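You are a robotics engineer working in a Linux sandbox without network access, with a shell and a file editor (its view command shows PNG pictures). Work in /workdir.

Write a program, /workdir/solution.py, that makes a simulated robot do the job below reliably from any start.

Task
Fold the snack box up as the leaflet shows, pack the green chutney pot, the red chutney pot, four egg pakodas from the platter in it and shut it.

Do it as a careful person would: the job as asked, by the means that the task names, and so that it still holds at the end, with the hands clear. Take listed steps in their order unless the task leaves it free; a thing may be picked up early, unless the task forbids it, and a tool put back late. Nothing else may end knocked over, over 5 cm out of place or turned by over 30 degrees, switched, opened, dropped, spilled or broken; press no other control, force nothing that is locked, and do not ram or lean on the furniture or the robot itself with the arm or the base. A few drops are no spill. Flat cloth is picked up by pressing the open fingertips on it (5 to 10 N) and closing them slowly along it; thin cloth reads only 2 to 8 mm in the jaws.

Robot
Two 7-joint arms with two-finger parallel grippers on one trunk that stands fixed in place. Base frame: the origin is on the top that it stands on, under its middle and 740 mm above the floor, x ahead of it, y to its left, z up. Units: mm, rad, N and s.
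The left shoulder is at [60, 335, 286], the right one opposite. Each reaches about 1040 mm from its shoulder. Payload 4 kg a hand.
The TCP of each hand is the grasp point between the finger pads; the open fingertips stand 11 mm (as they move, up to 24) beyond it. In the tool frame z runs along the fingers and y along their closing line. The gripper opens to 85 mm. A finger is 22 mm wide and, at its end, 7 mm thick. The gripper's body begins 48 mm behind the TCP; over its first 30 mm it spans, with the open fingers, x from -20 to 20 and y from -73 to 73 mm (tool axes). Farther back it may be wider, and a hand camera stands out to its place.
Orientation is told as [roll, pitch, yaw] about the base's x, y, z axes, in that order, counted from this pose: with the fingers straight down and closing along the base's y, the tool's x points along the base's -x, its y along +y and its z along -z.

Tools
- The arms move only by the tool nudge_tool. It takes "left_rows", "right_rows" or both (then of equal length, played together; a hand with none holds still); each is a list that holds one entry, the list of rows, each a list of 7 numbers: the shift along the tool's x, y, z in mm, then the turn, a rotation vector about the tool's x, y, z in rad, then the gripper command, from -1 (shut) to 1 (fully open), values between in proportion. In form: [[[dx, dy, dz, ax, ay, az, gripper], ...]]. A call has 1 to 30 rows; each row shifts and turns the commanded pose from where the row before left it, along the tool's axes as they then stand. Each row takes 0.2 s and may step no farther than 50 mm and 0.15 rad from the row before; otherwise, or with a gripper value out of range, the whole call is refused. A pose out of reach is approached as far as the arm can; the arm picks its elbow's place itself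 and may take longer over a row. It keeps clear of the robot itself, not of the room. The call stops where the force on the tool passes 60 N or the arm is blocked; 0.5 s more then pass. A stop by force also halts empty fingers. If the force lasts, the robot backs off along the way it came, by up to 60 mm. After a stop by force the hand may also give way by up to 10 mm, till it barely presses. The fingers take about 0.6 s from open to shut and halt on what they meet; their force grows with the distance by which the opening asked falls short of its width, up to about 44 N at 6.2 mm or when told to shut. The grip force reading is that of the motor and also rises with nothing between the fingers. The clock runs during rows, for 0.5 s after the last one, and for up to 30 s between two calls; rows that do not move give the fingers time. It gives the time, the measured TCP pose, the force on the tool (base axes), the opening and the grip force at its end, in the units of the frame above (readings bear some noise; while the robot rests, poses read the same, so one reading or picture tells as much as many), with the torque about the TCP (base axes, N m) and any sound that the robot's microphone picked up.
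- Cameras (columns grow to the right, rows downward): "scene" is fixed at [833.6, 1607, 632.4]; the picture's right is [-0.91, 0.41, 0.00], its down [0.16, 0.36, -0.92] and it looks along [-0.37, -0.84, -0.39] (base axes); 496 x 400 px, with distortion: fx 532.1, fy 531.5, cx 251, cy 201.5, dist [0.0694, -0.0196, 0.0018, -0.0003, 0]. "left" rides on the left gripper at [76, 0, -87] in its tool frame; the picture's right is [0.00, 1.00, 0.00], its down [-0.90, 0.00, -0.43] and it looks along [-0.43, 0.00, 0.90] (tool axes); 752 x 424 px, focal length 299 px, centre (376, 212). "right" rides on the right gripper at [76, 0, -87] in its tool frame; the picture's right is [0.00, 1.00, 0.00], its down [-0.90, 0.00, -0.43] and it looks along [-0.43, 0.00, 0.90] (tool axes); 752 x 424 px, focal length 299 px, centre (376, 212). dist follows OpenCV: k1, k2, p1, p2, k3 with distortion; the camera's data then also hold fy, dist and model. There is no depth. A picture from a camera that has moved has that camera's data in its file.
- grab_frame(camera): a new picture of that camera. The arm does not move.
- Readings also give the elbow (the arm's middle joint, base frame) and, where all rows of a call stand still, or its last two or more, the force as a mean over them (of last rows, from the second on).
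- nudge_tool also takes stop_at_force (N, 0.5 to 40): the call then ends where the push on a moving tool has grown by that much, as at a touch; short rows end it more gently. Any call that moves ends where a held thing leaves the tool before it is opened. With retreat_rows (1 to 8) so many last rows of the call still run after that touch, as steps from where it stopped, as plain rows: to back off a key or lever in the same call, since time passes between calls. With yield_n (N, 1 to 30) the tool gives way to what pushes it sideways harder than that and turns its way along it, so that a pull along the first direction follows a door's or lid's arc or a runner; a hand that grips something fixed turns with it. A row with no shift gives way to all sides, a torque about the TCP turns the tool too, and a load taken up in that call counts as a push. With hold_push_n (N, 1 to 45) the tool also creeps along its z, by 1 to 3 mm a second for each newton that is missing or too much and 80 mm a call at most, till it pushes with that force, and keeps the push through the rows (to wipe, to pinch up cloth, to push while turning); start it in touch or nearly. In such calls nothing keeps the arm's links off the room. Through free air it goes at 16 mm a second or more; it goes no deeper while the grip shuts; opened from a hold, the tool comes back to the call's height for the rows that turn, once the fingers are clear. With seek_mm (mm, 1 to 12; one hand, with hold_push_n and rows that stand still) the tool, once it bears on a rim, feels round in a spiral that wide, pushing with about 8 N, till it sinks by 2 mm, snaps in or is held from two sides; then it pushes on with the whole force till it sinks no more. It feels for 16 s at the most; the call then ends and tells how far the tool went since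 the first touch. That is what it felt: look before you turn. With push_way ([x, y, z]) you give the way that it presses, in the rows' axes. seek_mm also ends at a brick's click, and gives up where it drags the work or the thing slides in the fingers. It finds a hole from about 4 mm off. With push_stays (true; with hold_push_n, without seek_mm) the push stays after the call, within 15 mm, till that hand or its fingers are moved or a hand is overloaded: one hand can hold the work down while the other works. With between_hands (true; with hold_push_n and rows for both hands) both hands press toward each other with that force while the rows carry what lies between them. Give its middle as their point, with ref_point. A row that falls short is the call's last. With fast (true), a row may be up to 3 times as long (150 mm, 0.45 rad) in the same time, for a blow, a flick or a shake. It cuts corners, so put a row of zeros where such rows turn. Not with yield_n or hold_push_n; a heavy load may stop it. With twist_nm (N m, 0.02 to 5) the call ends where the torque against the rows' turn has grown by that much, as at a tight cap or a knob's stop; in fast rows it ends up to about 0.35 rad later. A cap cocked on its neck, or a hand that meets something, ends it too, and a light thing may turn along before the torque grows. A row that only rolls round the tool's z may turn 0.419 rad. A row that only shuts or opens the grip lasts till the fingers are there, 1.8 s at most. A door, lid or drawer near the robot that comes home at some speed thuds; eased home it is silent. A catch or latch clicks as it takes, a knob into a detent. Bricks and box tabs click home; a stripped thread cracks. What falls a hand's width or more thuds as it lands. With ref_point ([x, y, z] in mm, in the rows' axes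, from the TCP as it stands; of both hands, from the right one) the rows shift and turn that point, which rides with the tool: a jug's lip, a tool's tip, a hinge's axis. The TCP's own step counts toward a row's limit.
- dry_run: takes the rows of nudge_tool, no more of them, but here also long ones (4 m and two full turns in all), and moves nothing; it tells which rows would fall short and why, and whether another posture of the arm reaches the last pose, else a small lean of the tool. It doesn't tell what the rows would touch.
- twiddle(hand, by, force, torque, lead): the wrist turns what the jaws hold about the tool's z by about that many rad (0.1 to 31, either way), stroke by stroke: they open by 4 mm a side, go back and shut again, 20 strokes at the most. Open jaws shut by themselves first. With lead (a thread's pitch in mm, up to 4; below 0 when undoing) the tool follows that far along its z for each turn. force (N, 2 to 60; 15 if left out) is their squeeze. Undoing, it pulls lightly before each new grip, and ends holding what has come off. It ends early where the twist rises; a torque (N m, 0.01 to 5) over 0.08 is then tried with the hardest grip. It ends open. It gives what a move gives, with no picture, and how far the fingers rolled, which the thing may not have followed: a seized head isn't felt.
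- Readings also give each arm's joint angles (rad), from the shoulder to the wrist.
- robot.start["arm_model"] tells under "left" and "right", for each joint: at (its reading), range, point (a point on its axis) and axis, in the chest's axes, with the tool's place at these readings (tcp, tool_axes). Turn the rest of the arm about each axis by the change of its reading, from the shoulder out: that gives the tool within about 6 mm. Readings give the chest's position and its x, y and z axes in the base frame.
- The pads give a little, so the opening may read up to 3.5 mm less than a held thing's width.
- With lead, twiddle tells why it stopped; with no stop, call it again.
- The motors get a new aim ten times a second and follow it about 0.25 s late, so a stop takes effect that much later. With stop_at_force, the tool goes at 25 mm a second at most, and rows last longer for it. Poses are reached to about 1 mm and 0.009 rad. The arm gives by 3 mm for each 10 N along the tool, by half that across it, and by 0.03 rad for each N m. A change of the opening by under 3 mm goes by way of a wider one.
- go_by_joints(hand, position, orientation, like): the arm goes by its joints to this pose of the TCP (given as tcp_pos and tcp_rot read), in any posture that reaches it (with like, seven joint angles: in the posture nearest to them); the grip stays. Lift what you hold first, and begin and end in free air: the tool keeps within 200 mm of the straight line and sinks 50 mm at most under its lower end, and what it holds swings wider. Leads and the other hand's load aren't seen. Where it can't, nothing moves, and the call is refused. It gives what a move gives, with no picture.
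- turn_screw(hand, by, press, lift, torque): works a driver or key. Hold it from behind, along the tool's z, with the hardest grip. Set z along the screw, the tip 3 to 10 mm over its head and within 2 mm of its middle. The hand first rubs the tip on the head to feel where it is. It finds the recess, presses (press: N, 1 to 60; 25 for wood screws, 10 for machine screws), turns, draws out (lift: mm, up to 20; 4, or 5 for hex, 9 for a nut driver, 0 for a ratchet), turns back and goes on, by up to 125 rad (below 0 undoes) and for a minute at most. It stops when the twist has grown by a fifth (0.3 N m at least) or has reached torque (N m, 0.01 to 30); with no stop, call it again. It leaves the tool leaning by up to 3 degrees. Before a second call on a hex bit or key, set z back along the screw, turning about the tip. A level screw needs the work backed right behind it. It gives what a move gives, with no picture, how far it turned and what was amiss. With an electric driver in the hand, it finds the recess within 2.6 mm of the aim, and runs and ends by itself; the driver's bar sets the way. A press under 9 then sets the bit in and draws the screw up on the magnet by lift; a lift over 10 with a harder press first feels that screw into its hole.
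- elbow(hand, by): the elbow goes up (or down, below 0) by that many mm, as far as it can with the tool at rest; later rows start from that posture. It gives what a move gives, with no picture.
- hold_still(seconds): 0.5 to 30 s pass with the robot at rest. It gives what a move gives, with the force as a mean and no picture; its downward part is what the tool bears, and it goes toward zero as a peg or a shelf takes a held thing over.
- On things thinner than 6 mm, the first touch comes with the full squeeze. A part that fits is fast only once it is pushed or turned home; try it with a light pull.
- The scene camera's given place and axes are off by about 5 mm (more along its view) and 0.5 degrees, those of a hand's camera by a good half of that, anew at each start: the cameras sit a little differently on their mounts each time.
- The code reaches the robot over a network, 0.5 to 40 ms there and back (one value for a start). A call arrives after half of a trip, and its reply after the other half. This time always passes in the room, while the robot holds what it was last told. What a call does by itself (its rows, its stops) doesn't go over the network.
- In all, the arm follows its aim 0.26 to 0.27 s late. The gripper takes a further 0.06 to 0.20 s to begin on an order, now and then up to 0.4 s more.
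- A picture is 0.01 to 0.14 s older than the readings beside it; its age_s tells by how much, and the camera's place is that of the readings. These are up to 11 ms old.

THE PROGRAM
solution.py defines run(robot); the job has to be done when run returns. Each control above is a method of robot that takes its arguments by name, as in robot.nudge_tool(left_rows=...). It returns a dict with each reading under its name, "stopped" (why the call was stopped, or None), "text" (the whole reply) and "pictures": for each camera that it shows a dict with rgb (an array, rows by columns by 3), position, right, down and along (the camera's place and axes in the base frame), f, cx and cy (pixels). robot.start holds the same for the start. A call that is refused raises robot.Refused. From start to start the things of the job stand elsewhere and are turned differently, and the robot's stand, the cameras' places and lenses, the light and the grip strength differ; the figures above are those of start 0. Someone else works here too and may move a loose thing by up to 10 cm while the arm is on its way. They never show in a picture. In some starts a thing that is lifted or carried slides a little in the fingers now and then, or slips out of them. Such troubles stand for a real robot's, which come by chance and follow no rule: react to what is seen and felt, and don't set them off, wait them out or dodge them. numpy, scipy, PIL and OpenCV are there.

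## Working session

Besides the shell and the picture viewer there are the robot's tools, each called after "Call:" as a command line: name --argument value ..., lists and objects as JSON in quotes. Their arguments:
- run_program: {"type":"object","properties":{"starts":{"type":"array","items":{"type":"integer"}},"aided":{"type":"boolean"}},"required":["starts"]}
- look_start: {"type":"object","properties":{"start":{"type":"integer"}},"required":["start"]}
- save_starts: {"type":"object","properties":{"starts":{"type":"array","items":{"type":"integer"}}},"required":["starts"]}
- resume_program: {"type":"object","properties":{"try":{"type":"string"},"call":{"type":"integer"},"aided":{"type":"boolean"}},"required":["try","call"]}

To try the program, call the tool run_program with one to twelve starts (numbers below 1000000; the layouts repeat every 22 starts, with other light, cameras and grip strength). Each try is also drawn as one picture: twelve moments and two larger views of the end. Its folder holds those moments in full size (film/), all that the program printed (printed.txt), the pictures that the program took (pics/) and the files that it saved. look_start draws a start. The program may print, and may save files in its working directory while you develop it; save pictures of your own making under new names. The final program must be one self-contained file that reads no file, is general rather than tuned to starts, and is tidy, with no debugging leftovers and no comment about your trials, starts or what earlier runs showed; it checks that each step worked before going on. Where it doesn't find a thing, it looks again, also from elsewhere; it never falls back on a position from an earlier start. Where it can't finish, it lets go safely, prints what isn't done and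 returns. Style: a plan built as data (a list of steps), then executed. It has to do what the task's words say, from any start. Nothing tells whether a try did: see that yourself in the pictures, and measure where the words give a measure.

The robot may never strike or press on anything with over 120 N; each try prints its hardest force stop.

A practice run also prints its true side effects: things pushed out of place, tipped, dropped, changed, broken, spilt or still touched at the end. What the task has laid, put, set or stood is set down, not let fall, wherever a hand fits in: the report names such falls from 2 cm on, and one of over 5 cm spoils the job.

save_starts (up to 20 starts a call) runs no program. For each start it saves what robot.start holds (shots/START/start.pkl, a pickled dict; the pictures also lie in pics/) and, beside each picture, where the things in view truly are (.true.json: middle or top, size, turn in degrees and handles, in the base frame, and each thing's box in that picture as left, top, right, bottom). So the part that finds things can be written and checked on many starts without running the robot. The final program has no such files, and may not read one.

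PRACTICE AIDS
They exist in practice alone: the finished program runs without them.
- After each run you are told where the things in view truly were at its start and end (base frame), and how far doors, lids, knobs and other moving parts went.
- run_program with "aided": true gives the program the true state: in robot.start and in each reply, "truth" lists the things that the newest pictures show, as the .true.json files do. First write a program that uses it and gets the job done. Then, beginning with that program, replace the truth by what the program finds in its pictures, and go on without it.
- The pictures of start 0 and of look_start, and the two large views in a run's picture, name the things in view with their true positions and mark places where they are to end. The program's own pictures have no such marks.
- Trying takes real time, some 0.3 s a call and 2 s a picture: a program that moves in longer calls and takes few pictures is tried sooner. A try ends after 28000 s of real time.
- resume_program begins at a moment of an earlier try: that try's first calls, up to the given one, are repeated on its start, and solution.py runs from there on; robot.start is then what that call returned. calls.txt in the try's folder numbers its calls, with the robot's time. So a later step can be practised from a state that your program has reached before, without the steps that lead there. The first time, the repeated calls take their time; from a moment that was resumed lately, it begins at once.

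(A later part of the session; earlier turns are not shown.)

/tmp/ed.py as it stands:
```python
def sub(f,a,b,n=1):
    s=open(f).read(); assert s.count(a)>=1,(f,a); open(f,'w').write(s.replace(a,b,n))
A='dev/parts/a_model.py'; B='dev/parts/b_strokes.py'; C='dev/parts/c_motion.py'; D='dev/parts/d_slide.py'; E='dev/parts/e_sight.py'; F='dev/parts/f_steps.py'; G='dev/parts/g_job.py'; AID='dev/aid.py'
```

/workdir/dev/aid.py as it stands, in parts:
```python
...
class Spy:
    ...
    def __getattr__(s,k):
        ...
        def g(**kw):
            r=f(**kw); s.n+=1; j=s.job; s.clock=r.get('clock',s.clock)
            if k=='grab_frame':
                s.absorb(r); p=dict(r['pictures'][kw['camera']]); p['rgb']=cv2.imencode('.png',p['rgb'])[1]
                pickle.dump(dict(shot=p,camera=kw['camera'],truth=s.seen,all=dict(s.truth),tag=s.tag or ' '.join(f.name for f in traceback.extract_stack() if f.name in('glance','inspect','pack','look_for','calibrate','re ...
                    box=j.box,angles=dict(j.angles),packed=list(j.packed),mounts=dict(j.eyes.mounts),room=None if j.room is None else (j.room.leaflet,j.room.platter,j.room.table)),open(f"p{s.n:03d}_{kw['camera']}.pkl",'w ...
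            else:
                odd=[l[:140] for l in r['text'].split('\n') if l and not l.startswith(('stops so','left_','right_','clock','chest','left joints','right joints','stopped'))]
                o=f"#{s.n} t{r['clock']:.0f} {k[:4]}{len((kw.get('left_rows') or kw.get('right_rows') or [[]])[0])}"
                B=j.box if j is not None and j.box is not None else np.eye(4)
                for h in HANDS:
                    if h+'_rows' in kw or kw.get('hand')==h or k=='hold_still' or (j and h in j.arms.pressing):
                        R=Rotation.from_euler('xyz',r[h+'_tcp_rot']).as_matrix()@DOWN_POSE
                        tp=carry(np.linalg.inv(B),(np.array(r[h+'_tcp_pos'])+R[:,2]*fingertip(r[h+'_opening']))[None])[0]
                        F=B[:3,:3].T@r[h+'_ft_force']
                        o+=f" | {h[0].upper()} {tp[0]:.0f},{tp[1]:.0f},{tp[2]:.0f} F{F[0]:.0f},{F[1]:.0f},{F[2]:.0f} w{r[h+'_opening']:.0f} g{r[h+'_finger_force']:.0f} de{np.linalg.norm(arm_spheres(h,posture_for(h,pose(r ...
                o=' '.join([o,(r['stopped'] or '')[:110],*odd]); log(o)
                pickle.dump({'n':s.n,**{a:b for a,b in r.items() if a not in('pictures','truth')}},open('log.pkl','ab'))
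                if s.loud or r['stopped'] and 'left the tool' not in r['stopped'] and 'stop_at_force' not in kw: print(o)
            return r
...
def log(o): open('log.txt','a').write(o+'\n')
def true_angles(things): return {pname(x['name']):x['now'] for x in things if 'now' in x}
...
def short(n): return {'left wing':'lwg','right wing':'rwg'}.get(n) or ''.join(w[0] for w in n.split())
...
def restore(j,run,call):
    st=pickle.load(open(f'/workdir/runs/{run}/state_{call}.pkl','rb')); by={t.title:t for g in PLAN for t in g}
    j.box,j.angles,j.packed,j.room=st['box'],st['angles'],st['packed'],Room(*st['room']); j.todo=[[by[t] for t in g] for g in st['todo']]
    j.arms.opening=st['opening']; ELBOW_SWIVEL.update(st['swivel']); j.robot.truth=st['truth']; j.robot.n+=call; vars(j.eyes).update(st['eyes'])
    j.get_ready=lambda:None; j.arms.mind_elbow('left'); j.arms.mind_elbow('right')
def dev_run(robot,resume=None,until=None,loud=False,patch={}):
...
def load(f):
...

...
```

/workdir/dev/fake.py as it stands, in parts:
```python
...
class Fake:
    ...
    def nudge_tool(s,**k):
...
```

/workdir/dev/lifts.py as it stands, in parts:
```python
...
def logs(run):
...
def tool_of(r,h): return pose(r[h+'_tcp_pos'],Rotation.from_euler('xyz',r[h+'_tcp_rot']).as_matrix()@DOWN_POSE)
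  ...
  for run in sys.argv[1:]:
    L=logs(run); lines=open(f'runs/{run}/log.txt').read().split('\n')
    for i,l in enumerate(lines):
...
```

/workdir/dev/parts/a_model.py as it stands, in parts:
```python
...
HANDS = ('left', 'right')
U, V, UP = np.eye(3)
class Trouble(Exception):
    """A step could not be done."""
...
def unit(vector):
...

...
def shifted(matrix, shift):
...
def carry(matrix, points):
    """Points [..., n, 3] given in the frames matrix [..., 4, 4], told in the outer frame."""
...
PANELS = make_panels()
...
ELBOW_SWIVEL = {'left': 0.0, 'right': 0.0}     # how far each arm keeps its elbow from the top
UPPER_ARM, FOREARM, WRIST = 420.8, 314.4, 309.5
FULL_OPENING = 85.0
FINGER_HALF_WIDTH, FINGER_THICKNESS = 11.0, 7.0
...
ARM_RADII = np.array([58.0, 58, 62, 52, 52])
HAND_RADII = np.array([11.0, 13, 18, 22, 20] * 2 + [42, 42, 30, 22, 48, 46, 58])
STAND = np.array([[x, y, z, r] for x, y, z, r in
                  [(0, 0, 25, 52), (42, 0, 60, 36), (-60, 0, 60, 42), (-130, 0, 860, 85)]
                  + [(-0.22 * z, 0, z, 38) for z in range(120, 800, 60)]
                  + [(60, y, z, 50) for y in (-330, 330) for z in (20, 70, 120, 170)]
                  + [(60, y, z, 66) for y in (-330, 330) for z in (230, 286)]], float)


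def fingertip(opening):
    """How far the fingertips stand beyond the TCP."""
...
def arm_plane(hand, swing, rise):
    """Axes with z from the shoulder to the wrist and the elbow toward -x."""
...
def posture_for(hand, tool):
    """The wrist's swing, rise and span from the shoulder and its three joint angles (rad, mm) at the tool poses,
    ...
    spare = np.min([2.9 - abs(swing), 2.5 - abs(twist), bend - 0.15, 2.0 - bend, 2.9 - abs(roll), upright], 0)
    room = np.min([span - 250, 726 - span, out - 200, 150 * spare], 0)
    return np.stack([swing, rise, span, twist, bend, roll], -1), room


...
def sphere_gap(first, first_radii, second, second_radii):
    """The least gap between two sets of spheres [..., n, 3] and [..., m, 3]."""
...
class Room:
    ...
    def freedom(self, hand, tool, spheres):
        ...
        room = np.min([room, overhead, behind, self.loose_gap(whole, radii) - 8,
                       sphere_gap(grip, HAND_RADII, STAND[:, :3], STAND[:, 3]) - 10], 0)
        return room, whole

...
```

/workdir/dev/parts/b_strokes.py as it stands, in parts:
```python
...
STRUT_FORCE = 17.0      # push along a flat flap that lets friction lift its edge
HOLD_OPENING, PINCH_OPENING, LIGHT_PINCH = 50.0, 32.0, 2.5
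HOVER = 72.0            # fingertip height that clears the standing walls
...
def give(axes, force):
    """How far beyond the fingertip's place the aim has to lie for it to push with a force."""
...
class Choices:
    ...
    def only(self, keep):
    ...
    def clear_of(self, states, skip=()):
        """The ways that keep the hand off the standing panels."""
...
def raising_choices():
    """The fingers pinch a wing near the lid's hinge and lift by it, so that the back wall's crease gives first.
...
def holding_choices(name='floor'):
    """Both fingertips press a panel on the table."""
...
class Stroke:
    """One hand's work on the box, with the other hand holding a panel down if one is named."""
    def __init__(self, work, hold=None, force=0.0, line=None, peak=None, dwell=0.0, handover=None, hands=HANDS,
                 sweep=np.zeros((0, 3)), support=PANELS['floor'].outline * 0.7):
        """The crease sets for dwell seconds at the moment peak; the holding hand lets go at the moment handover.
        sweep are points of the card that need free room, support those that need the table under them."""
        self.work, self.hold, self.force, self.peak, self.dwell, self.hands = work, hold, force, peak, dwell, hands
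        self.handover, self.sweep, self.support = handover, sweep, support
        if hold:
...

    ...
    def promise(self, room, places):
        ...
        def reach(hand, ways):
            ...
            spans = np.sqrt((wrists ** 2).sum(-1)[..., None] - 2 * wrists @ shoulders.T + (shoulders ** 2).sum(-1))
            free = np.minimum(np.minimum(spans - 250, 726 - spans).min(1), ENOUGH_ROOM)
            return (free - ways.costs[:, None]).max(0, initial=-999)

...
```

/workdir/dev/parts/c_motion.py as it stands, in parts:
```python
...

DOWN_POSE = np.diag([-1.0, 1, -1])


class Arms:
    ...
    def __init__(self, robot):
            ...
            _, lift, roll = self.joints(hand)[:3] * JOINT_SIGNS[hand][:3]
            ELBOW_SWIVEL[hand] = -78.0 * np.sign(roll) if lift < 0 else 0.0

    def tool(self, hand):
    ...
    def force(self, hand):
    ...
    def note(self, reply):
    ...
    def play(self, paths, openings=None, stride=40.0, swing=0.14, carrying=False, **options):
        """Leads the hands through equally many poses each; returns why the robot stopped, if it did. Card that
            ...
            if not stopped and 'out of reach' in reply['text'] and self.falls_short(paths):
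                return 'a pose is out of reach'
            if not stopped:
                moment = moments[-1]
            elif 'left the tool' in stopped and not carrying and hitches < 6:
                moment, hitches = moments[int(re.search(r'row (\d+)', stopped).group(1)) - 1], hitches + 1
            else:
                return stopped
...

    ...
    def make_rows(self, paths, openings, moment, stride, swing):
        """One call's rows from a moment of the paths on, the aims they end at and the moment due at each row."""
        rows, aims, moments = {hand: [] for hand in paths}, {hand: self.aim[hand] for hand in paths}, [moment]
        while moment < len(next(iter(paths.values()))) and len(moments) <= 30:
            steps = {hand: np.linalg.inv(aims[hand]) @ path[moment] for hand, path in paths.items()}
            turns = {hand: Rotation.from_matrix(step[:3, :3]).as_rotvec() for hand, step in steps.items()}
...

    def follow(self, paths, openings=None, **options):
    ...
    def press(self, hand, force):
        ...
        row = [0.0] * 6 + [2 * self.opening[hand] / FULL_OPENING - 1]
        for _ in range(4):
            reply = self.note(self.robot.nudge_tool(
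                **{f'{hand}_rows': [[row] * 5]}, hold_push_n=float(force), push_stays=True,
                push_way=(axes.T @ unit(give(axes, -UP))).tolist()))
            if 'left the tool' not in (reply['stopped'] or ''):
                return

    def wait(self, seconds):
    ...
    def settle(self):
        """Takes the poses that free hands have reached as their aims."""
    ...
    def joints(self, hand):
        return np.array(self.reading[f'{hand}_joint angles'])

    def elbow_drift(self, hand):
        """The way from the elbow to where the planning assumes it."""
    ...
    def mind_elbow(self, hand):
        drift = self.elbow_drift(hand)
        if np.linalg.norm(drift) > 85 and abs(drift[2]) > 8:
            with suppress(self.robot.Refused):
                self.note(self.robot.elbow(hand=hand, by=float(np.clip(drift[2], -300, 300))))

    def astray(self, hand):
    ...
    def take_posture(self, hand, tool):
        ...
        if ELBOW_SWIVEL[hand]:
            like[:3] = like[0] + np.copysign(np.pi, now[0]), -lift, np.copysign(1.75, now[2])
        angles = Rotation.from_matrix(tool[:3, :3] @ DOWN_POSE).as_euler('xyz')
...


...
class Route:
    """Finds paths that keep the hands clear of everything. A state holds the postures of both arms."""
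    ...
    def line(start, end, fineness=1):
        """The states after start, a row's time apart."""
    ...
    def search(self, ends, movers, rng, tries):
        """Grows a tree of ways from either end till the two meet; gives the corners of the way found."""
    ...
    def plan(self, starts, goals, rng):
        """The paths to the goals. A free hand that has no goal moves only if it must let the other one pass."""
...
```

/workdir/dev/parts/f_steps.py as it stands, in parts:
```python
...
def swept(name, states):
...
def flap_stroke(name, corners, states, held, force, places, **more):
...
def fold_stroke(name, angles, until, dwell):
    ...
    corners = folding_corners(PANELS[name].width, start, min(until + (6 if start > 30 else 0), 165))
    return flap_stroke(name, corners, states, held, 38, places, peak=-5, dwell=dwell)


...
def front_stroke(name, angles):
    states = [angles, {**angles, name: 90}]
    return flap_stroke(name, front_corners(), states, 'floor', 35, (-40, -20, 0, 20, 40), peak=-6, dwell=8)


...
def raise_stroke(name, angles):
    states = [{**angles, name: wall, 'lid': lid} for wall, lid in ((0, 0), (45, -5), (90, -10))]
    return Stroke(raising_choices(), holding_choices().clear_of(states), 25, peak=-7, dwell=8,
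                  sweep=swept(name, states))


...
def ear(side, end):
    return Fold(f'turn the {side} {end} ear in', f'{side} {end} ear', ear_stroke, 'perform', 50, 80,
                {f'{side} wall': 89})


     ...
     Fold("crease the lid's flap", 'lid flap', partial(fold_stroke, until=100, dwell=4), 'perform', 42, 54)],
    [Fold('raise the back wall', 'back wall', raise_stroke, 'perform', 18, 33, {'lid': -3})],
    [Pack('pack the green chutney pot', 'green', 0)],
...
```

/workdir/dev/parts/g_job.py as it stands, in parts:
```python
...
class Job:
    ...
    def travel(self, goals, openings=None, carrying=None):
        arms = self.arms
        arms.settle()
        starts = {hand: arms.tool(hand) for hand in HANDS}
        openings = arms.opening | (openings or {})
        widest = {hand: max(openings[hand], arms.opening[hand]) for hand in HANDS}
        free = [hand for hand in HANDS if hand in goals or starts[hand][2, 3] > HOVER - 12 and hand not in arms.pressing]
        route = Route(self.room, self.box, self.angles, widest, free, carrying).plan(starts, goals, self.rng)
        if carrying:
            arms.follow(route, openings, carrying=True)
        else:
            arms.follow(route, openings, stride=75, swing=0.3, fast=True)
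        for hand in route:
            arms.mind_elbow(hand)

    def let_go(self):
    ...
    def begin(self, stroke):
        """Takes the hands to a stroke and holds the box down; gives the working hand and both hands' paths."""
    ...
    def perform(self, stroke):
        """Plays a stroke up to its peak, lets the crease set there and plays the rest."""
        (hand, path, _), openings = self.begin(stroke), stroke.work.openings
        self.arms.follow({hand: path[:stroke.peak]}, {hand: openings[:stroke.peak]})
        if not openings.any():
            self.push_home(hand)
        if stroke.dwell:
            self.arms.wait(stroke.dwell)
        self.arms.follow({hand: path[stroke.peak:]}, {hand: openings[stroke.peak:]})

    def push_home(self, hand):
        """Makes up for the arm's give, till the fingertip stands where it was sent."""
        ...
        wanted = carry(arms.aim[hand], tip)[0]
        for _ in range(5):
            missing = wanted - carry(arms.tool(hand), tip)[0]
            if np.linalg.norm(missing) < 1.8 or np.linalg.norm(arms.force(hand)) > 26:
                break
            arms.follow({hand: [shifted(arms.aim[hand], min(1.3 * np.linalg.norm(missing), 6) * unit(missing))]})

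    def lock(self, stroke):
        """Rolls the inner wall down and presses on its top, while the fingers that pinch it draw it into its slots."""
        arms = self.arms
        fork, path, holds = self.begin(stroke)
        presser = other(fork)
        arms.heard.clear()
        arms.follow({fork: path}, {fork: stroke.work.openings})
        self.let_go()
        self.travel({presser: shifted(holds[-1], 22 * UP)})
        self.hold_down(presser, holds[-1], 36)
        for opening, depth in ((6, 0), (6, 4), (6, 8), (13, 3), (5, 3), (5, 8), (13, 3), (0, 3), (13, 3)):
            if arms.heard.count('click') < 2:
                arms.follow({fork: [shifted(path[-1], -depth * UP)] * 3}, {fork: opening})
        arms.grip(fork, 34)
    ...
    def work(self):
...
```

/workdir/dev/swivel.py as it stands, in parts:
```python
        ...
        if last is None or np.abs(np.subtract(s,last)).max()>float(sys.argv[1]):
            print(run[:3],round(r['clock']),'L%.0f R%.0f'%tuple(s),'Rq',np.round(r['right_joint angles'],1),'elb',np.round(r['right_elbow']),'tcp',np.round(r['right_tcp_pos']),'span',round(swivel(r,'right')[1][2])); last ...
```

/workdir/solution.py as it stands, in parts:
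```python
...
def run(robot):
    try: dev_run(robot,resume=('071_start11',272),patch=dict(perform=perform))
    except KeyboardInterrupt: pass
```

```bash
cd /workdir; cat > dev/elb.py <<'E'
exec(open('/workdir/dev/lifts.py').read().split("if __name__")[0])
def swivel(r,h):
    T=tool_of(r,h); keep=ELBOW_SWIVEL[h]; ELBOW_SWIVEL[h]=0; p=posture_for(h,T)[0]; P=arm_plane(h,p[0],p[1]); ELBOW_SWIVEL[h]=keep
    e=P.T@(np.array(r[h+'_elbow'])-SHOULDER[h]); return p,np.degrees(np.arctan2(-e[1],-e[0]))
E
python - <<'E'
exec(open('/workdir/dev/elb.py').read())
s=pickle.load(open('shots/2/start.pkl','rb'))
for h in HANDS: print(h,[(np.round(j['range'],2).tolist()) for j in s['arm_model'][h]['joints']] if 'joints' in s['arm_model'][h] else s['arm_model'][h].keys())
import matplotlib; matplotlib.use('Agg'); import matplotlib.pyplot as P
fig,ax=P.subplots(4,1,figsize=(15,10))
for k,run in enumerate(('071_start2','071_start11')):
    L=logs(run); n=sorted(L)
    for i,h in enumerate(HANDS):
        a=ax[2*k+i]; S=[swivel(L[m],h) for m in n]; J=np.degrees([L[m][h+'_joint angles'] for m in n])
        a.plot(n,[s[1] for s in S],'k',label='swivel'); a.plot(n,[np.degrees(s[0][0]) for s in S],'g',label='swing'); a.plot(n,J[:,0],'r',lw=.6,label='j1'); a.plot(n,J[:,1],'b',lw=.6,label='j2'); a.plot(n,J[:,2],'m',lw=.6,label='j3'); a.set_title(run+h); a.grid()
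ax[0].legend(); P.tight_layout(); P.savefig('dev/plot.png',dpi=80)
E
```

```text
left dict_keys(['at', 'range', 'point', 'axis', 'slides', 'tcp', 'tool_axes'])
right dict_keys(['at', 'range', 'point', 'axis', 'slides', 'tcp', 'tool_axes'])Traceback (most recent call last):
  File "<stdin>", line 4, in <module>
ModuleNotFoundError: No module named 'matplotlib'
```

```bash
cd /workdir; cat >> dev/elb.py <<'E'
def plot(panels,f='dev/plot.png',W=1300,H=230):
    im=np.full((H*len(panels),W,3),255,np.uint8); C=[(0,0,0),(0,160,0),(0,0,255),(255,0,0),(200,0,200),(0,160,200)]
    for k,(title,x,ys,lo,hi) in enumerate(panels):
        x=np.array(x,float); X=30+(x-x.min())/np.ptp(x)*(W-40); Y=lambda y:k*H+H-8-(np.array(y)-lo)/(hi-lo)*(H-16)
        for g in range(lo,hi+1,(hi-lo)//4): cv2.line(im,(30,int(Y(g))),(W,int(Y(g))),(210,210,210)); cv2.putText(im,str(g),(0,int(Y(g))+4),0,.35,(0,0,0))
        for g in range(0,int(x.max()),50): cv2.putText(im,str(g),(int(30+(g-x.min())/np.ptp(x)*(W-40)),k*H+H-10),0,.35,(90,90,90))
        for c,y in zip(C,ys): cv2.polylines(im,[np.int32(np.c_[X,Y(y)])],False,c,2 if c==C[0] else 1,cv2.LINE_AA)
        cv2.putText(im,title,(40,k*H+20),0,.45,(0,0,0))
    cv2.imwrite(f,im)
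E
python - <<'E'
exec(open('/workdir/dev/elb.py').read())
s=pickle.load(open('shots/2/start.pkl','rb'))
for h in HANDS: print(h,np.degrees(s['arm_model'][h]['range']).round().tolist())
ps=[]
for k,run in enumerate(('071_start2','071_start11')):
    L=logs(run); n=sorted(L)
    for i,h in enumerate(HANDS):
        S=[swivel(L[m],h) for m in n]; J=np.degrees([L[m][h+'_joint angles'] for m in n])
        ps.append((run+h+' black swivel, green swing, red j1, blue j2, magenta j3',n,[[s[1] for s in S],[np.degrees(s[0][0]) for s in S],*J[:,:3].T],-180,180))
plot(ps)
E
```

```text
left [[-175.0, 175.0], [-126.0, 126.0], [-175.0, 175.0], [2.0, 145.0], [-175.0, 175.0], [-117.0, 117.0], [-175.0, 175.0]]
right [[-175.0, 175.0], [-126.0, 126.0], [-175.0, 175.0], [2.0, 145.0], [-175.0, 175.0], [-117.0, 117.0], [-175.0, 175.0]]
```

View /workdir/dev/plot.png

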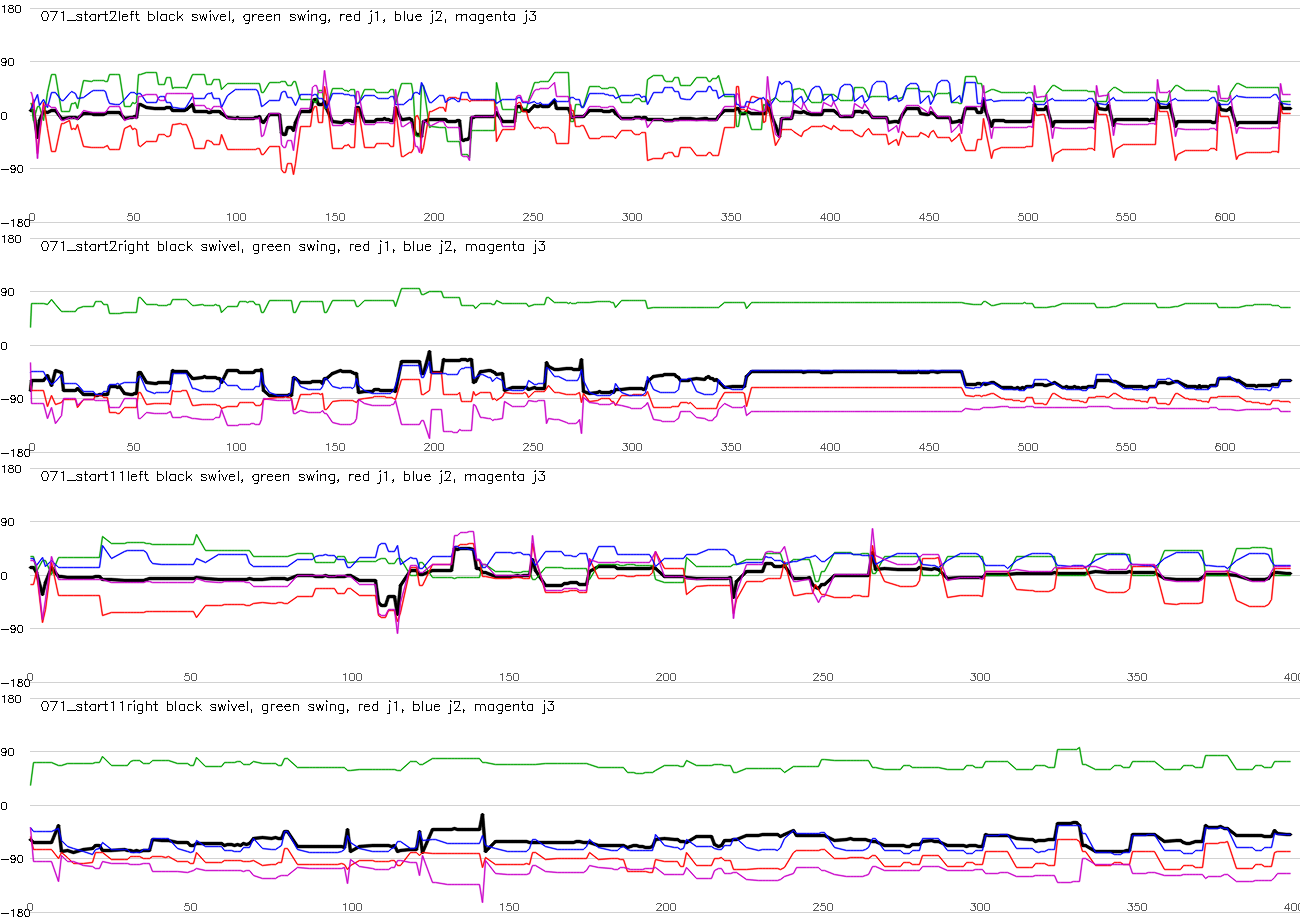

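```bash
cd /workdir; python - <<'E'
exec(open('/workdir/dev/elb.py').read())
import re
rows=[]
def seg_mast(a,b):
    P=np.linspace(a,b,15); M=np.array([(-0.22*z,0,z) for z in range(100,900,10)])
    return np.linalg.norm(P[:,None]-M,axis=-1).min()
for s in (2,5,7,11,14):
    run=f'071_start{s}'; L=logs(run); n=sorted(L); txt={int(m[1]):m[0] for m in re.finditer(r'#(\d+) .*',open(f'runs/{run}/log.txt').read())}
    for a,b in zip(n,n[1:]):
        pa,sa=swivel(L[a],'right'); pb,sb=swivel(L[b],'right'); t=txt[b]
        W=tool_of(L[b],'right'); W=W[:3,3]-WRIST*W[:3,2]; E=np.array(L[b]['right_elbow'])
        d=min(seg_mast(SHOULDER['right'],E),seg_mast(E,W))
        k=re.search(r'nudg(\d+)',t)
        rows.append((int(k[1]) if k else 0,np.linalg.norm(np.subtract(L[a]['right_tcp_pos'],L[b]['right_tcp_pos'])),sa,sb,np.degrees(pb[0]),pb[2],d,'body' in t,'| R' in t))
R=np.array(rows,float); mv=R[(R[:,0]>0)&(R[:,8]>0)]
print('dist to mast pct',np.percentile(R[:,6],[0,1,5,25,50]), 'at body stops',R[R[:,7]>0,6])
for lo,hi in ((0,25),(25,120),(120,900)):
  for a,b in ((-45,0),(-60,-45),(-75,-60),(-100,-75)):
    m=(mv[:,1]>lo)&(mv[:,1]<hi)&(mv[:,2]>a)&(mv[:,2]<=b)
    if m.sum(): print(lo,hi,a,b,m.sum(),'dsw',np.percentile(mv[m,3]-mv[m,2],[10,50,90]))
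for a in range(50,100,8):
    m=(R[:,4]>a)&(R[:,4]<a+8); print('swing',a,m.sum(),'swivel',np.percentile(R[m,3],[5,50,95]),'mast',np.percentile(R[m,6],[5,50,95]),'span',np.percentile(R[m,5],[5,50,95]))
E
```

```text
dist to mast pct [ 67.4  70.5  77.8  99.9 132.8] at body stops [74.  75.5 72.1 73.5 71.9 86.9 85.8 71.7 97.3]
0 25 -45 0 50 dsw [-1.4  0.   1.1]
0 25 -60 -45 87 dsw [-1.2  0.   1.2]
0 25 -75 -60 221 dsw [-1.2 -0.   0.9]
0 25 -100 -75 116 dsw [-1.   0.1  1.5]
25 120 -45 0 25 dsw [-2.   0.2  3.4]
25 120 -60 -45 51 dsw [-2.8 -0.3  3.5]
25 120 -75 -60 93 dsw [-2.   0.1  3.3]
25 120 -100 -75 90 dsw [-1.5  0.2  5.4]
120 900 -45 0 21 dsw [-11.8  -3.9  17.1]
120 900 -60 -45 64 dsw [-8.8  0.8 16.1]
120 900 -75 -60 79 dsw [-8.3  2.5 27.5]
120 900 -100 -75 68 dsw [-3.3  3.7 32.6]
swing 50 58 swivel [-82.4 -71.6 -51.3] mast [151.1 220.5 255.4] span [579.  678.9 702.5]
swing 58 436 swivel [-80.5 -64.3 -42.4] mast [ 99.3 180.3 224.7] span [532.5 673.2 703.9]
swing 66 795 swivel [-80.3 -67.4 -40.2] mast [ 77.5 126.3 185.9] span [505.1 656.  701.6]
swing 74 222 swivel [-85.7 -71.3 -35.8] mast [ 72.5  97.9 146.8] span [570.9 655.8 694.7]
swing 82 69 swivel [-66.5 -45.2 -36.4] mast [ 91.3 100.7 116.5] span [503.1 659.5 691.2]
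swing 90 20 swivel [-47.  -30.1 -26.8] mast [76.  89.6 99. ] span [332.9 501.8 514.9]
swing 98 15 swivel [-14.7  -9.8  -4.5] mast [77.3 88.5 93.5] span [504.6 576.3 617.5]
```

```bash
cd /workdir; python - <<'E'
exec(open('/tmp/ed.py').read())
sub(C,"-78.0 * np.sign(roll)","-32.0 * np.sign(roll)")
sub(C,"np.copysign(1.75, now[2])","np.copysign(2.4, now[2])")
sub(C,"""            if not stopped:
                moment = moments[-1]
""","""            if not stopped:
                moment = moments[-1]
                for hand in paths:
                    self.mind_elbow(hand)
""")
sub(C,'''        """One call's rows from a moment of the paths on, the aims they end at and the moment due at each row."""
        rows, aims, moments = {hand: [] for hand in paths}, {hand: self.aim[hand] for hand in paths}, [moment]
        while moment < len(next(iter(paths.values()))) and len(moments) <= 30:
''','''        """One call's rows from a moment of the paths on, the aims they end at and the moment due at each row. A call
        turns a hand only so far, since the elbow swings along with it."""
        rows, aims, moments = {hand: [] for hand in paths}, {hand: self.aim[hand] for hand in paths}, [moment]
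        while (moment < len(next(iter(paths.values()))) and len(moments) <= 30
               and all(sum(np.linalg.norm(row[3:6]) for row in done) < 0.9 for done in rows.values())):
''')
sub(C,'''        drift = self.elbow_drift(hand)
        if np.linalg.norm(drift) > 85 and abs(drift[2]) > 8:
            with suppress(self.robot.Refused):
                self.note(self.robot.elbow(hand=hand, by=float(np.clip(drift[2], -300, 300))))
''','''        """Takes an elbow that has wandered back to where the planning assumes it."""
        drift = self.elbow_drift(hand)
        rise = drift[2] if ELBOW_SWIVEL[hand] else drift[2] + 20
        if np.linalg.norm(drift) > 55 and abs(rise) > 8:
            with suppress(self.robot.Refused):
                self.note(self.robot.elbow(hand=hand, by=float(np.clip(rise, -300, 300))))
''')
sub(C,'''        for _ in range(4):
            reply = self.note(self.robot.nudge_tool(
                **{f'{hand}_rows': [[row] * 5]}, hold_push_n=float(force), push_stays=True,
                push_way=(axes.T @ unit(give(axes, -UP))).tolist()))
            if 'left the tool' not in (reply['stopped'] or ''):
                return
''','''        for _ in range(5):
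            reply = self.note(self.robot.nudge_tool(
                **{f'{hand}_rows': [[row] * 6]}, hold_push_n=float(force), push_stays=True,
                push_way=(axes.T @ unit(give(axes, -UP))).tolist()))
            if not reply['stopped'] and self.force(hand)[2] > 0.8 * force:
                return

    def bear_on(self, hand, way, force):
        """Leads a hand on along a way till it pushes with a force, as the arm's give differs with its posture; gives
        the shift that this took."""
        start, further = self.aim[hand], 0.0
        for _ in range(4):
            missing = force + self.force(hand) @ way
            if missing < 1.5 or further > 17:
                break
            further += min(0.85 * missing, 7)
            self.follow({hand: [shifted(start, further * way)]})
        return further * way
''')
sub(A,"room = np.min([span - 250,","room = np.min([span - SPANS[0],")
sub(A," 726 - span, out"," SPANS[1] - span, out")
sub(A,"FULL_OPENING = 85.0","SPANS = (260, 726)      # how near to the shoulder and how far from it the wrist may be\nFULL_OPENING = 85.0")
sub(B,"np.minimum(spans - 250, 726 - spans)","np.minimum(spans - SPANS[0], SPANS[1] - spans)")
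sub(D,"np.minimum(spans - 250, 726 - spans)","np.minimum(spans - SPANS[0], SPANS[1] - spans)")
sub(A,'''                       sphere_gap(grip, HAND_RADII, STAND[:, :3], STAND[:, 3]) - 10], 0)''','''                       sphere_gap(grip, HAND_RADII, STAND[:, :3], STAND[:, 3]) - 10,
                       sphere_gap(arm[..., 1:, :], ARM_RADII[1:], MAST[:, :3], MAST[:, 3])], 0)''')
sub(A,'''for y in (-330, 330) for z in (230, 286)]], float)
''','''for y in (-330, 330) for z in (230, 286)]], float)
MAST = STAND[(STAND[:, 1] == 0) & (STAND[:, 2] > 250)]
''')
sub(G,'''        arms = self.arms
        arms.settle()
        starts = {hand: arms.tool(hand) for hand in HANDS}
        openings = arms.opening | (openings or {})
        widest = {hand: max(openings[hand], arms.opening[hand]) for hand in HANDS}
        free = [hand for hand in HANDS if hand in goals or starts[hand][2, 3] > HOVER - 12 and hand not in arms.pressing]
        route = Route(self.room, self.box, self.angles, widest, free, carrying).plan(starts, goals, self.rng)
        if carrying:
            arms.follow(route, openings, carrying=True)
        else:
            arms.follow(route, openings, stride=75, swing=0.3, fast=True)
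        for hand in route:
            arms.mind_elbow(hand)
''','''        """Takes hands to their goals through free air; plans anew if the robot keeps them from a pose on the way."""
        arms = self.arms
        openings = arms.opening | (openings or {})
        widest = {hand: max(openings[hand], arms.opening[hand]) for hand in HANDS}
        for attempt in range(3):
            arms.settle()
            starts = {hand: arms.tool(hand) for hand in HANDS}
            free = [hand for hand in HANDS
                    if hand in goals or starts[hand][2, 3] > HOVER - 12 and hand not in arms.pressing]
            route = Route(self.room, self.box, self.angles, widest, free, carrying).plan(starts, goals, self.rng)
            pace = {} if carrying or attempt else {'stride': 75, 'swing': 0.3, 'fast': True}
            stopped = arms.play(route, openings, carrying=bool(carrying), **pace)
            if not stopped:
                return
            if stopped != OUT_OF_REACH:
                break
            for hand in route:
                arms.mind_elbow(hand)
        raise Trouble(f'the arm stopped: {stopped}')
''')
sub(C,"return 'a pose is out of reach'","return OUT_OF_REACH")
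sub(C,"DOWN_POSE = np.diag([-1.0, 1, -1])\n","DOWN_POSE = np.diag([-1.0, 1, -1])\nOUT_OF_REACH = 'a pose is out of reach'\n")
sub(G,'''        (hand, path, _), openings = self.begin(stroke), stroke.work.openings
        self.arms.follow({hand: path[:stroke.peak]}, {hand: openings[:stroke.peak]})
''','''        (hand, path, _), openings = self.begin(stroke), stroke.work.openings
        start = 0 if stroke.strut is None else BEARING
        if start:
            self.arms.follow({hand: path[:start]})
            shift = self.arms.bear_on(hand, self.box[:3, :3] @ unit(stroke.strut), np.linalg.norm(stroke.strut))
            fading = np.minimum.accumulate(np.clip(1.2 - (path[start:, 2, 3] - path[start, 2, 3]) / 25, 0, 1))
            path[start:, :3, 3] += fading[:, None] * shift
        self.arms.follow({hand: path[start:stroke.peak]}, {hand: openings[start:stroke.peak]})
''')
sub(B,"HOLD_OPENING, PINCH","BEARING = 6             # the moment of a lifting stroke at which the fingers bear on that edge\nHOLD_OPENING, PINCH")
sub(B,'''                 sweep=np.zeros((0, 3)), support=PANELS['floor'].outline * 0.7):
        """The crease sets for dwell seconds at the moment peak; the holding hand lets go at the moment handover.
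        sweep are points of the card that need free room, support those that need the table under them."""
''','''                 sweep=np.zeros((0, 3)), support=PANELS['floor'].outline * 0.7, strut=None):
        """The crease sets for dwell seconds at the moment peak; the holding hand lets go at the moment handover.
        sweep are points of the card that need free room, support those that need the table under them. strut is the
        force on the edge of a flat flap that is to be lifted."""
''')
sub(B,"self.handover, self.sweep, self.support = handover, sweep, support","self.handover, self.sweep, self.support, self.strut = handover, sweep, support, strut")
sub(F,"    return flap_stroke(name, corners, states, held, 38, places, peak=-5, dwell=dwell)","    return flap_stroke(name, corners, states, held, 38, places, peak=-5, dwell=dwell,\n                       strut=-STRUT_FORCE * PANELS[name].out if start < 30 else None)")
sub(F,"(-40, -20, 0, 20, 40), peak=-6, dwell=8)","(-40, -20, 0, 20, 40), peak=-6, dwell=8,\n                       strut=-14 * U)")
E
f(){ sed -n "/^#$2 /,/^#$3 /p" runs/$1/log.txt | sed 's/hardest press of base.*//; s/stopped in row \([0-9]*\) (\(.\)[a-z]* hand): the held thing.*/LT\1\2/' | cut -c1-${4:-140}; echo; }; f 071_start2 474 482; f 071_start2 488 515 110
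```

```text
#474 t875 nudg20 | L -348,2,125 F1,0,0 w0 g34 de31 | R 94,1,76 F-0,0,0 w0 g33 de41 
#478 t876 nudg3 | R 94,-1,55 F-0,0,3 w0 g32 de39 
#479 t878 nudg5 | R 95,-1,55 F-0,-1,19 w0 g31 de42 
#480 t882 nudg27 | L -99,-2,182 F-1,-1,7 w0 g32 de24 | R 96,-0,54 F2,-0,2 w0 g32 de46 stopped in row 20 (left hand): the force on the tool p
#481 t883 nudg1 | L -100,-1,195 F-0,0,2 w0 g32 de20 | R 96,-0,54 F2,0,4 w0 g32 de44 
#482 t884 nudg2 | R 95,0,84 F-0,-0,0 w0 g34 de38 

#488 t895 elbo0 | L -29,24,136 F-0,0,-0 w0 g34 de50 
#492 t898 nudg8 | L 20,25,90 F0,0,-2 w0 g34 de53 | R 130,-1,60 F0,0,-0 w0 g33 de20 
#493 t899 nudg1 | L 20,25,90 F0,0,0 w0 g34 de53 | R 126,-1,60 F-1,-0,-0 w0 g34 de20 
#494 t899 nudg1 | L 20,25,90 F-0,0,-0 w0 g34 de57 | R 122,0,60 F0,-0,0 w0 g34 de19 
#495 t900 nudg1 | L 20,25,90 F-0,-0,-0 w0 g34 de57 | R 118,-1,60 F-0,-1,-1 w0 g34 de18 
#496 t901 nudg1 | L 20,25,90 F0,-0,0 w0 g34 de57 | R 114,-0,61 F0,1,1 w0 g34 de16 
#497 t902 nudg1 | L 20,25,90 F-1,-0,1 w0 g34 de57 | R 111,-1,61 F-0,-1,0 w0 g34 de18 
#498 t902 nudg1 | L 20,25,90 F-0,-1,-0 w0 g34 de57 | R 108,-0,61 F1,-0,0 w0 g33 de13 
#499 t903 nudg1 | L 20,25,90 F-1,-0,0 w0 g34 de57 | R 104,-1,61 F0,1,-0 w0 g34 de13 
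#500 t904 nudg1 | L 20,25,90 F1,-1,-0 w0 g33 de57 | R 100,-1,61 F-0,-1,0 w0 g34 de15 
#501 t904 nudg1 | L 20,25,90 F-1,-1,-0 w0 g34 de57 | R 97,-1,61 F0,1,-0 w0 g33 de11 
#502 t905 nudg1 | L 20,25,90 F1,-0,0 w0 g34 de57 | R 94,-1,60 F-0,1,1 w0 g34 de12 
#503 t906 nudg1 | L 20,25,90 F-1,-1,0 w0 g34 de57 | R 90,-2,60 F-0,-1,-0 w0 g33 de12 
#504 t907 nudg1 | L 20,25,90 F0,1,-0 w0 g33 de57 | R 86,-1,60 F-0,-0,1 w0 g34 de10 
#505 t909 nudg11 | L 25,25,61 F-1,0,-0 w0 g34 de58 | R 145,-2,76 F1,1,1 w0 g34 de23 
#506 t910 nudg1 | L 25,25,55 F-0,0,-0 w0 g34 de59 
#507 t919 hold0 | L 25,25,55 F0,-0,-0 w0 g34 de59 | R 146,-2,76 F1,0,-1 w0 g34 de23 
#508 t920 nudg3 | L 24,25,105 F0,0,-0 w0 g34 de51 
#509 t922 nudg9 | L -9,50,186 F-1,-0,-1 w0 g34 de88 | R 249,55,239 F0,0,-0 w0 g34 de28 
#510 t924 elbo0 | L -9,50,185 F0,-1,1 w0 g34 de46 
#513 t928 nudg1 | L -9,50,201 F-0,-0,0 w0 g34 de44 
#514 t929 nudg1 | R 250,55,254 F0,0,1 w0 g34 de23 
#515 t930 nudg3 | L -133,52,294 F-0,1,-0 w0 g34 de55 
```

```bash
cd /workdir; ls runs/071_start2 | grep -E '^p4[6-9]|^p51' | tr '\n' ' '; grep '^#480' runs/071_start2/log.txt | cut -c100-600; python dev/psheet.py 071_start2 475 476 477 484 485 516
```

```text
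p461_left.pkl p468_left.pkl p469_scene.pkl p473_left.pkl p475_right.pkl p476_left.pkl p477_scene.pkl p485_left.pkl p486_scene.pkl p489_right.pkl p490_left.pkl p491_scene.pkl p511_left.pkl p512_scene.pkl p516_left.pkl p517_scene.pkl w 20 (left hand): the force on the tool passed its limit at 70 N (the readings are from after theTraceback (most recent call last):
  File "/workdir/dev/psheet.py", line 15, in <module>
    f=glob.glob(f'/workdir/runs/{sys.argv[1]}/p{int(n):03d}_*.pkl')[0]; d=load(f); ims.append((os.path.basename(f)[:-4]+' '+d['tag'],d['shot']['rgb']))
      ~~~~~~~~~~~~~~~~~~~~~~~~~~~~~~~~~~~~~~~~~~~~~~~~~~~~~~~~~~~~~^^^
IndexError: list index out of range
```

View /workdir/dev/sheet.png

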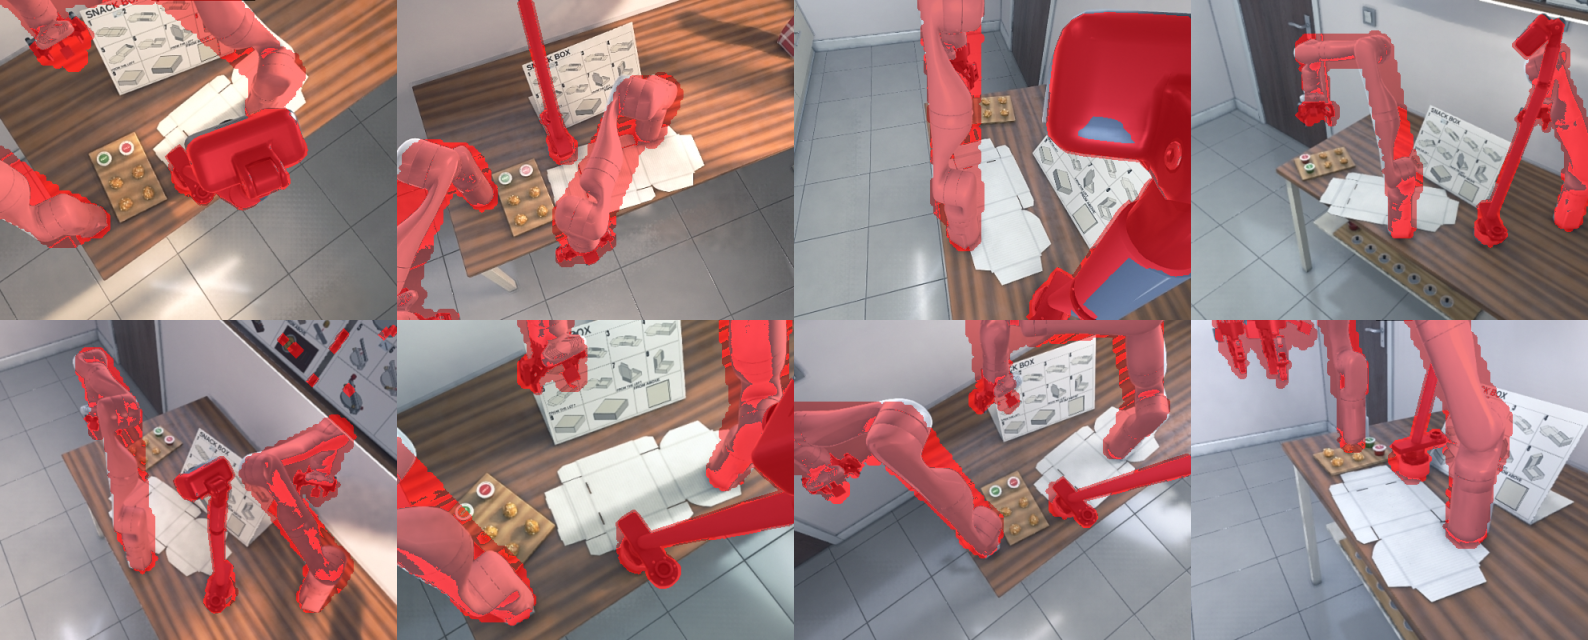

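```bash
cd /workdir; python dev/psheet.py 071_start2 473 475 476 485 490 516
```

```text
(no output)
```

View /workdir/dev/sheet.png

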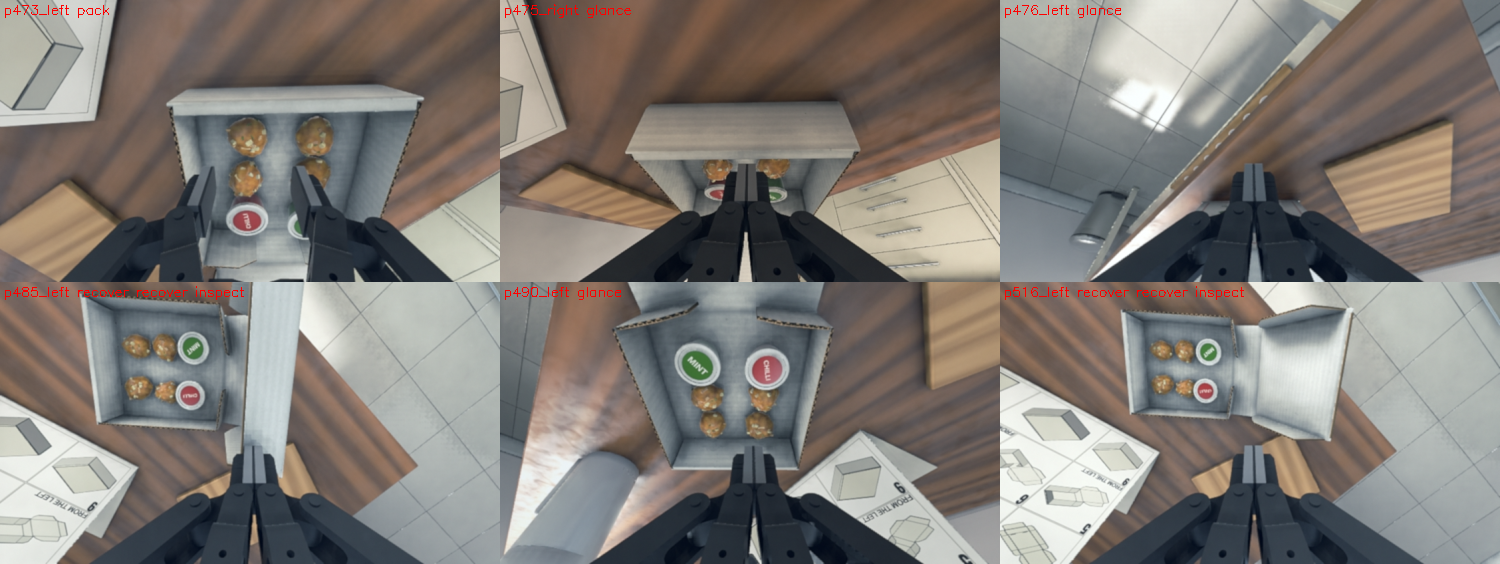

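```bash
cd /workdir; f(){ sed -n "/^#$2 /,/^#$3 /p" runs/$1/log.txt | sed 's/hardest press of base.*//; s/stopped in row \([0-9]*\) (\(.\)[a-z]* hand): the held thing.*/LT\1\2/' | cut -c1-${4:-140}; echo; }; f 071_start2 352 374 110; python - <<'E'
exec(open('/workdir/dev/aid.py').read())
for f in sorted(glob.glob('runs/071_start2/p*.pkl')):
    n=int(os.path.basename(f)[1:4])
    if 345<n<520:
        d=load(f); a=true_angles(d['truth']); k={short(x):round(a[x]) for x in('back wall','lid','lid flap','left wing','right wing') if x in a}
        if 'l' in k or 'bw' in k: print(n,d['camera'][0],k,end='; ')
E
ls runs/071_start2 | grep -E '^p3[5-9]' | tr '\n' ' '
```

```text
#352 t697 nudg8 | L -211,79,74 F0,-0,-0 w30 g0 de37 | R 57,-0,75 F1,-1,-1 w51 g0 de22 
#356 t699 nudg4 | R 54,-0,3 F1,0,5 w51 g1 de31 
#357 t700 nudg5 | R 54,-0,3 F11,-1,26 w52 g8 de31 
#358 t706 nudg22 | L -81,83,113 F-9,3,-5 w3 g12 de56 | R 52,0,8 F8,-1,27 w53 g8 de30 
#359 t714 hold0 | L -77,83,114 F-1,1,-3 w3 g12 de58 | R 51,-1,3 F2,-1,23 w52 g6 de30 
#360 t717 nudg7 | L -116,82,134 F-0,0,0 w30 g0 de16 | R 51,-0,3 F3,-1,24 w52 g7 de30 
#361 t718 nudg3 | R 56,-1,4 F0,0,0 w50 g0 de30 LT3r
#362 t719 nudg2 | R 54,0,81 F2,-1,-0 w50 g0 de30 
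#363 t721 nudg6 | L -161,219,236 F0,0,-0 w30 g0 de22 | R -68,46,275 F0,-0,-0 w50 g0 de56 
@365 bw: lbe79/73 bw37/-0 t721 [1166s]
#366 t728 nudg6 | L 46,91,75 F0,-1,-0 w32 g0 de11 | R 178,-7,162 F-0,1,-1 w50 g0 de149 
#367 t729 elbo0 | R 178,-7,162 F0,-1,0 w50 g0 de149  right hand out of reach, approached as far as the arm can
#370 t732 nudg4 | L 45,90,32 F-1,-0,1 w32 g0 de10 
#371 t733 nudg4 | L 45,89,32 F0,-0,-0 w3 g37 de13 
#372 t738 nudg22 | L -178,76,32 F0,0,5 w3 g37 de13 
#373 t740 nudg6 | L 44,89,73 F-0,-1,-1 w18 g0 de13 
#374 t742 nudg7 | L -4,49,246 F-1,-1,-0 w18 g0 de107 

350 r {'bw': 0, 'lf': 55}; 351 s {'bw': 0, 'lf': 55}; 353 r {'l': 0, 'rwg': 90}; 354 l {'l': 0, 'rwg': 90}; 355 s {'l': 0, 'rwg': 90}; 364 r {'l': 35, 'lf': 54, 'lwg': 92, 'rwg': 90}; 365 s {'l': 35, 'lf': 54, 'lwg': 92, 'rwg': 90}; 379 l {'bw': 13, 'l': 34, 'lf': 54, 'rwg': 90}; 382 l {'l': 34, 'rwg': 90}; 388 l {'bw': 13, 'l': 34, 'lwg': 92}; 389 s {'bw': 13, 'l': 34, 'lwg': 92}; 393 l {'bw': 13, 'l': 34, 'lwg': 92}; 395 l {'bw': 13, 'l': 34, 'lf': 54, 'rwg': 90}; 397 l {'bw': 13, 'l': 34, 'rwg': 90}; 403 l {'bw': 13, 'l': 34, 'rwg': 90}; 404 s {'bw': 13, 'l': 34, 'rwg': 90}; 408 l {'bw': 13, 'l': 34, 'rwg': 90}; 410 l {'bw': 13, 'l': 34, 'lf': 54, 'rwg': 90}; 412 l {'bw': 13, 'l': 34, 'lf': 54, 'rwg': 90}; 426 l {'bw': 13, 'l': 34, 'lf': 54, 'rwg': 90}; 428 l {'bw': 13, 'l': 34, 'lf': 54, 'rwg': 90}; 443 l {'bw': 13, 'l': 34, 'lf': 54, 'rwg': 90}; 445 l {'bw': 13, 'l': 34, 'lf': 54, 'lwg': 92, 'rwg': 90}; 459 l {'bw': 13, 'l': 34, 'lf': 54, 'rwg': 90}; 461 l {'bw': 13, 'l': 34, 'lf': 54, 'rwg': 90}; 477 s {'l': 33, 'lf': 54, 'lwg': 92, 'rwg': 90}; 485 l {'l': 59, 'lf': 58, 'lwg': 92, 'rwg': 91}; 486 s {'l': 59, 'lf': 58, 'lwg': 92, 'rwg': 91}; 516 l {'l': 40, 'lf': 57, 'lwg': 92, 'rwg': 91};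 517 s {'l': 40, 'lf': 57, 'lwg': 92, 'rwg': 91}; p350_right.pkl p351_scene.pkl p353_right.pkl p354_left.pkl p355_scene.pkl p364_right.pkl p365_scene.pkl p368_left.pkl p369_scene.pkl p376_left.pkl p377_scene.pkl p379_left.pkl p382_left.pkl p388_left.pkl p389_scene.pkl p393_left.pkl p395_left.pkl p397_left.pkl 
```

```bash
cd /workdir; python - <<'E'
exec(open('/tmp/ed.py').read())
sub(AID,"ELBOW_SWIVEL.update(st['swivel']); ","")
sub(F,'''    return Stroke(raising_choices(), holding_choices().clear_of(states), 25, peak=-7, dwell=8,
                  sweep=swept(name, states))''','''    holds = holding_choices().clear_of(states)
    backward = carry(holds.keys[:, 0], fingertip(HOLD_OPENING) * UP[None])[:, 0, 0] < 10    # else the box tips
    return Stroke(raising_choices(), holds.only(backward), 35, peak=-7, dwell=8, sweep=swept(name, states))''')
sub(F,"ear_stroke, 'perform', 50, 80,","ear_stroke, 'perform',\n                60 if end == 'front' else 76, 80,")
sub(F,"raise_stroke, 'perform', 18, 33, {'lid': -3})]","raise_stroke, 'perform', 18, 30, {'lid': -3}, ('lid',),\n          ({'back wall': 13, 'lid': 34},))]")
# harness: short trouble lines
sub(AID,"odd=[l[:140] for l in r['text'].split('\\n') if l and not l.startswith(('stops so',","odd=[l.replace('out of reach, approached as far as the arm can','OOR')[:140] for l in r['text'].split('\\n') if l and not l.startswith(('hardest press','stops so',")
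sub(AID,"o=' '.join([o,(r['stopped'] or '')[:110],*odd])","o=' '.join([o,re.sub(r'stopped in row (\\d+) .(.)\\w+ hand.: the held thing left the tool.*',r'LT\\1\\2',r['stopped'] or '').split('; the commanded')[0][:110],*odd])")
E
cat > dev/lg <<'E'
#!/bin/bash
# lg RUN from to [width]
awk -v a=$2 -v b=$3 '{n=substr($1,2)+0} n>=a&&n<=b' /workdir/runs/$1/log.txt | sed 's/hardest press of base.*//; s/nudg/n/' | cut -c1-${4:-130}
E
chmod +x dev/lg
cat > solution.py <<'E'
exec(open('/workdir/dev/aid.py').read())
def run(robot): dev_run(robot,resume=('071_start11',272))
E
(OMP_NUM_THREADS=1 timeout 1500 python dev/fake.py 2 9 10 > /tmp/fake1.txt 2>&1 &)
```

```text
(no output)
```

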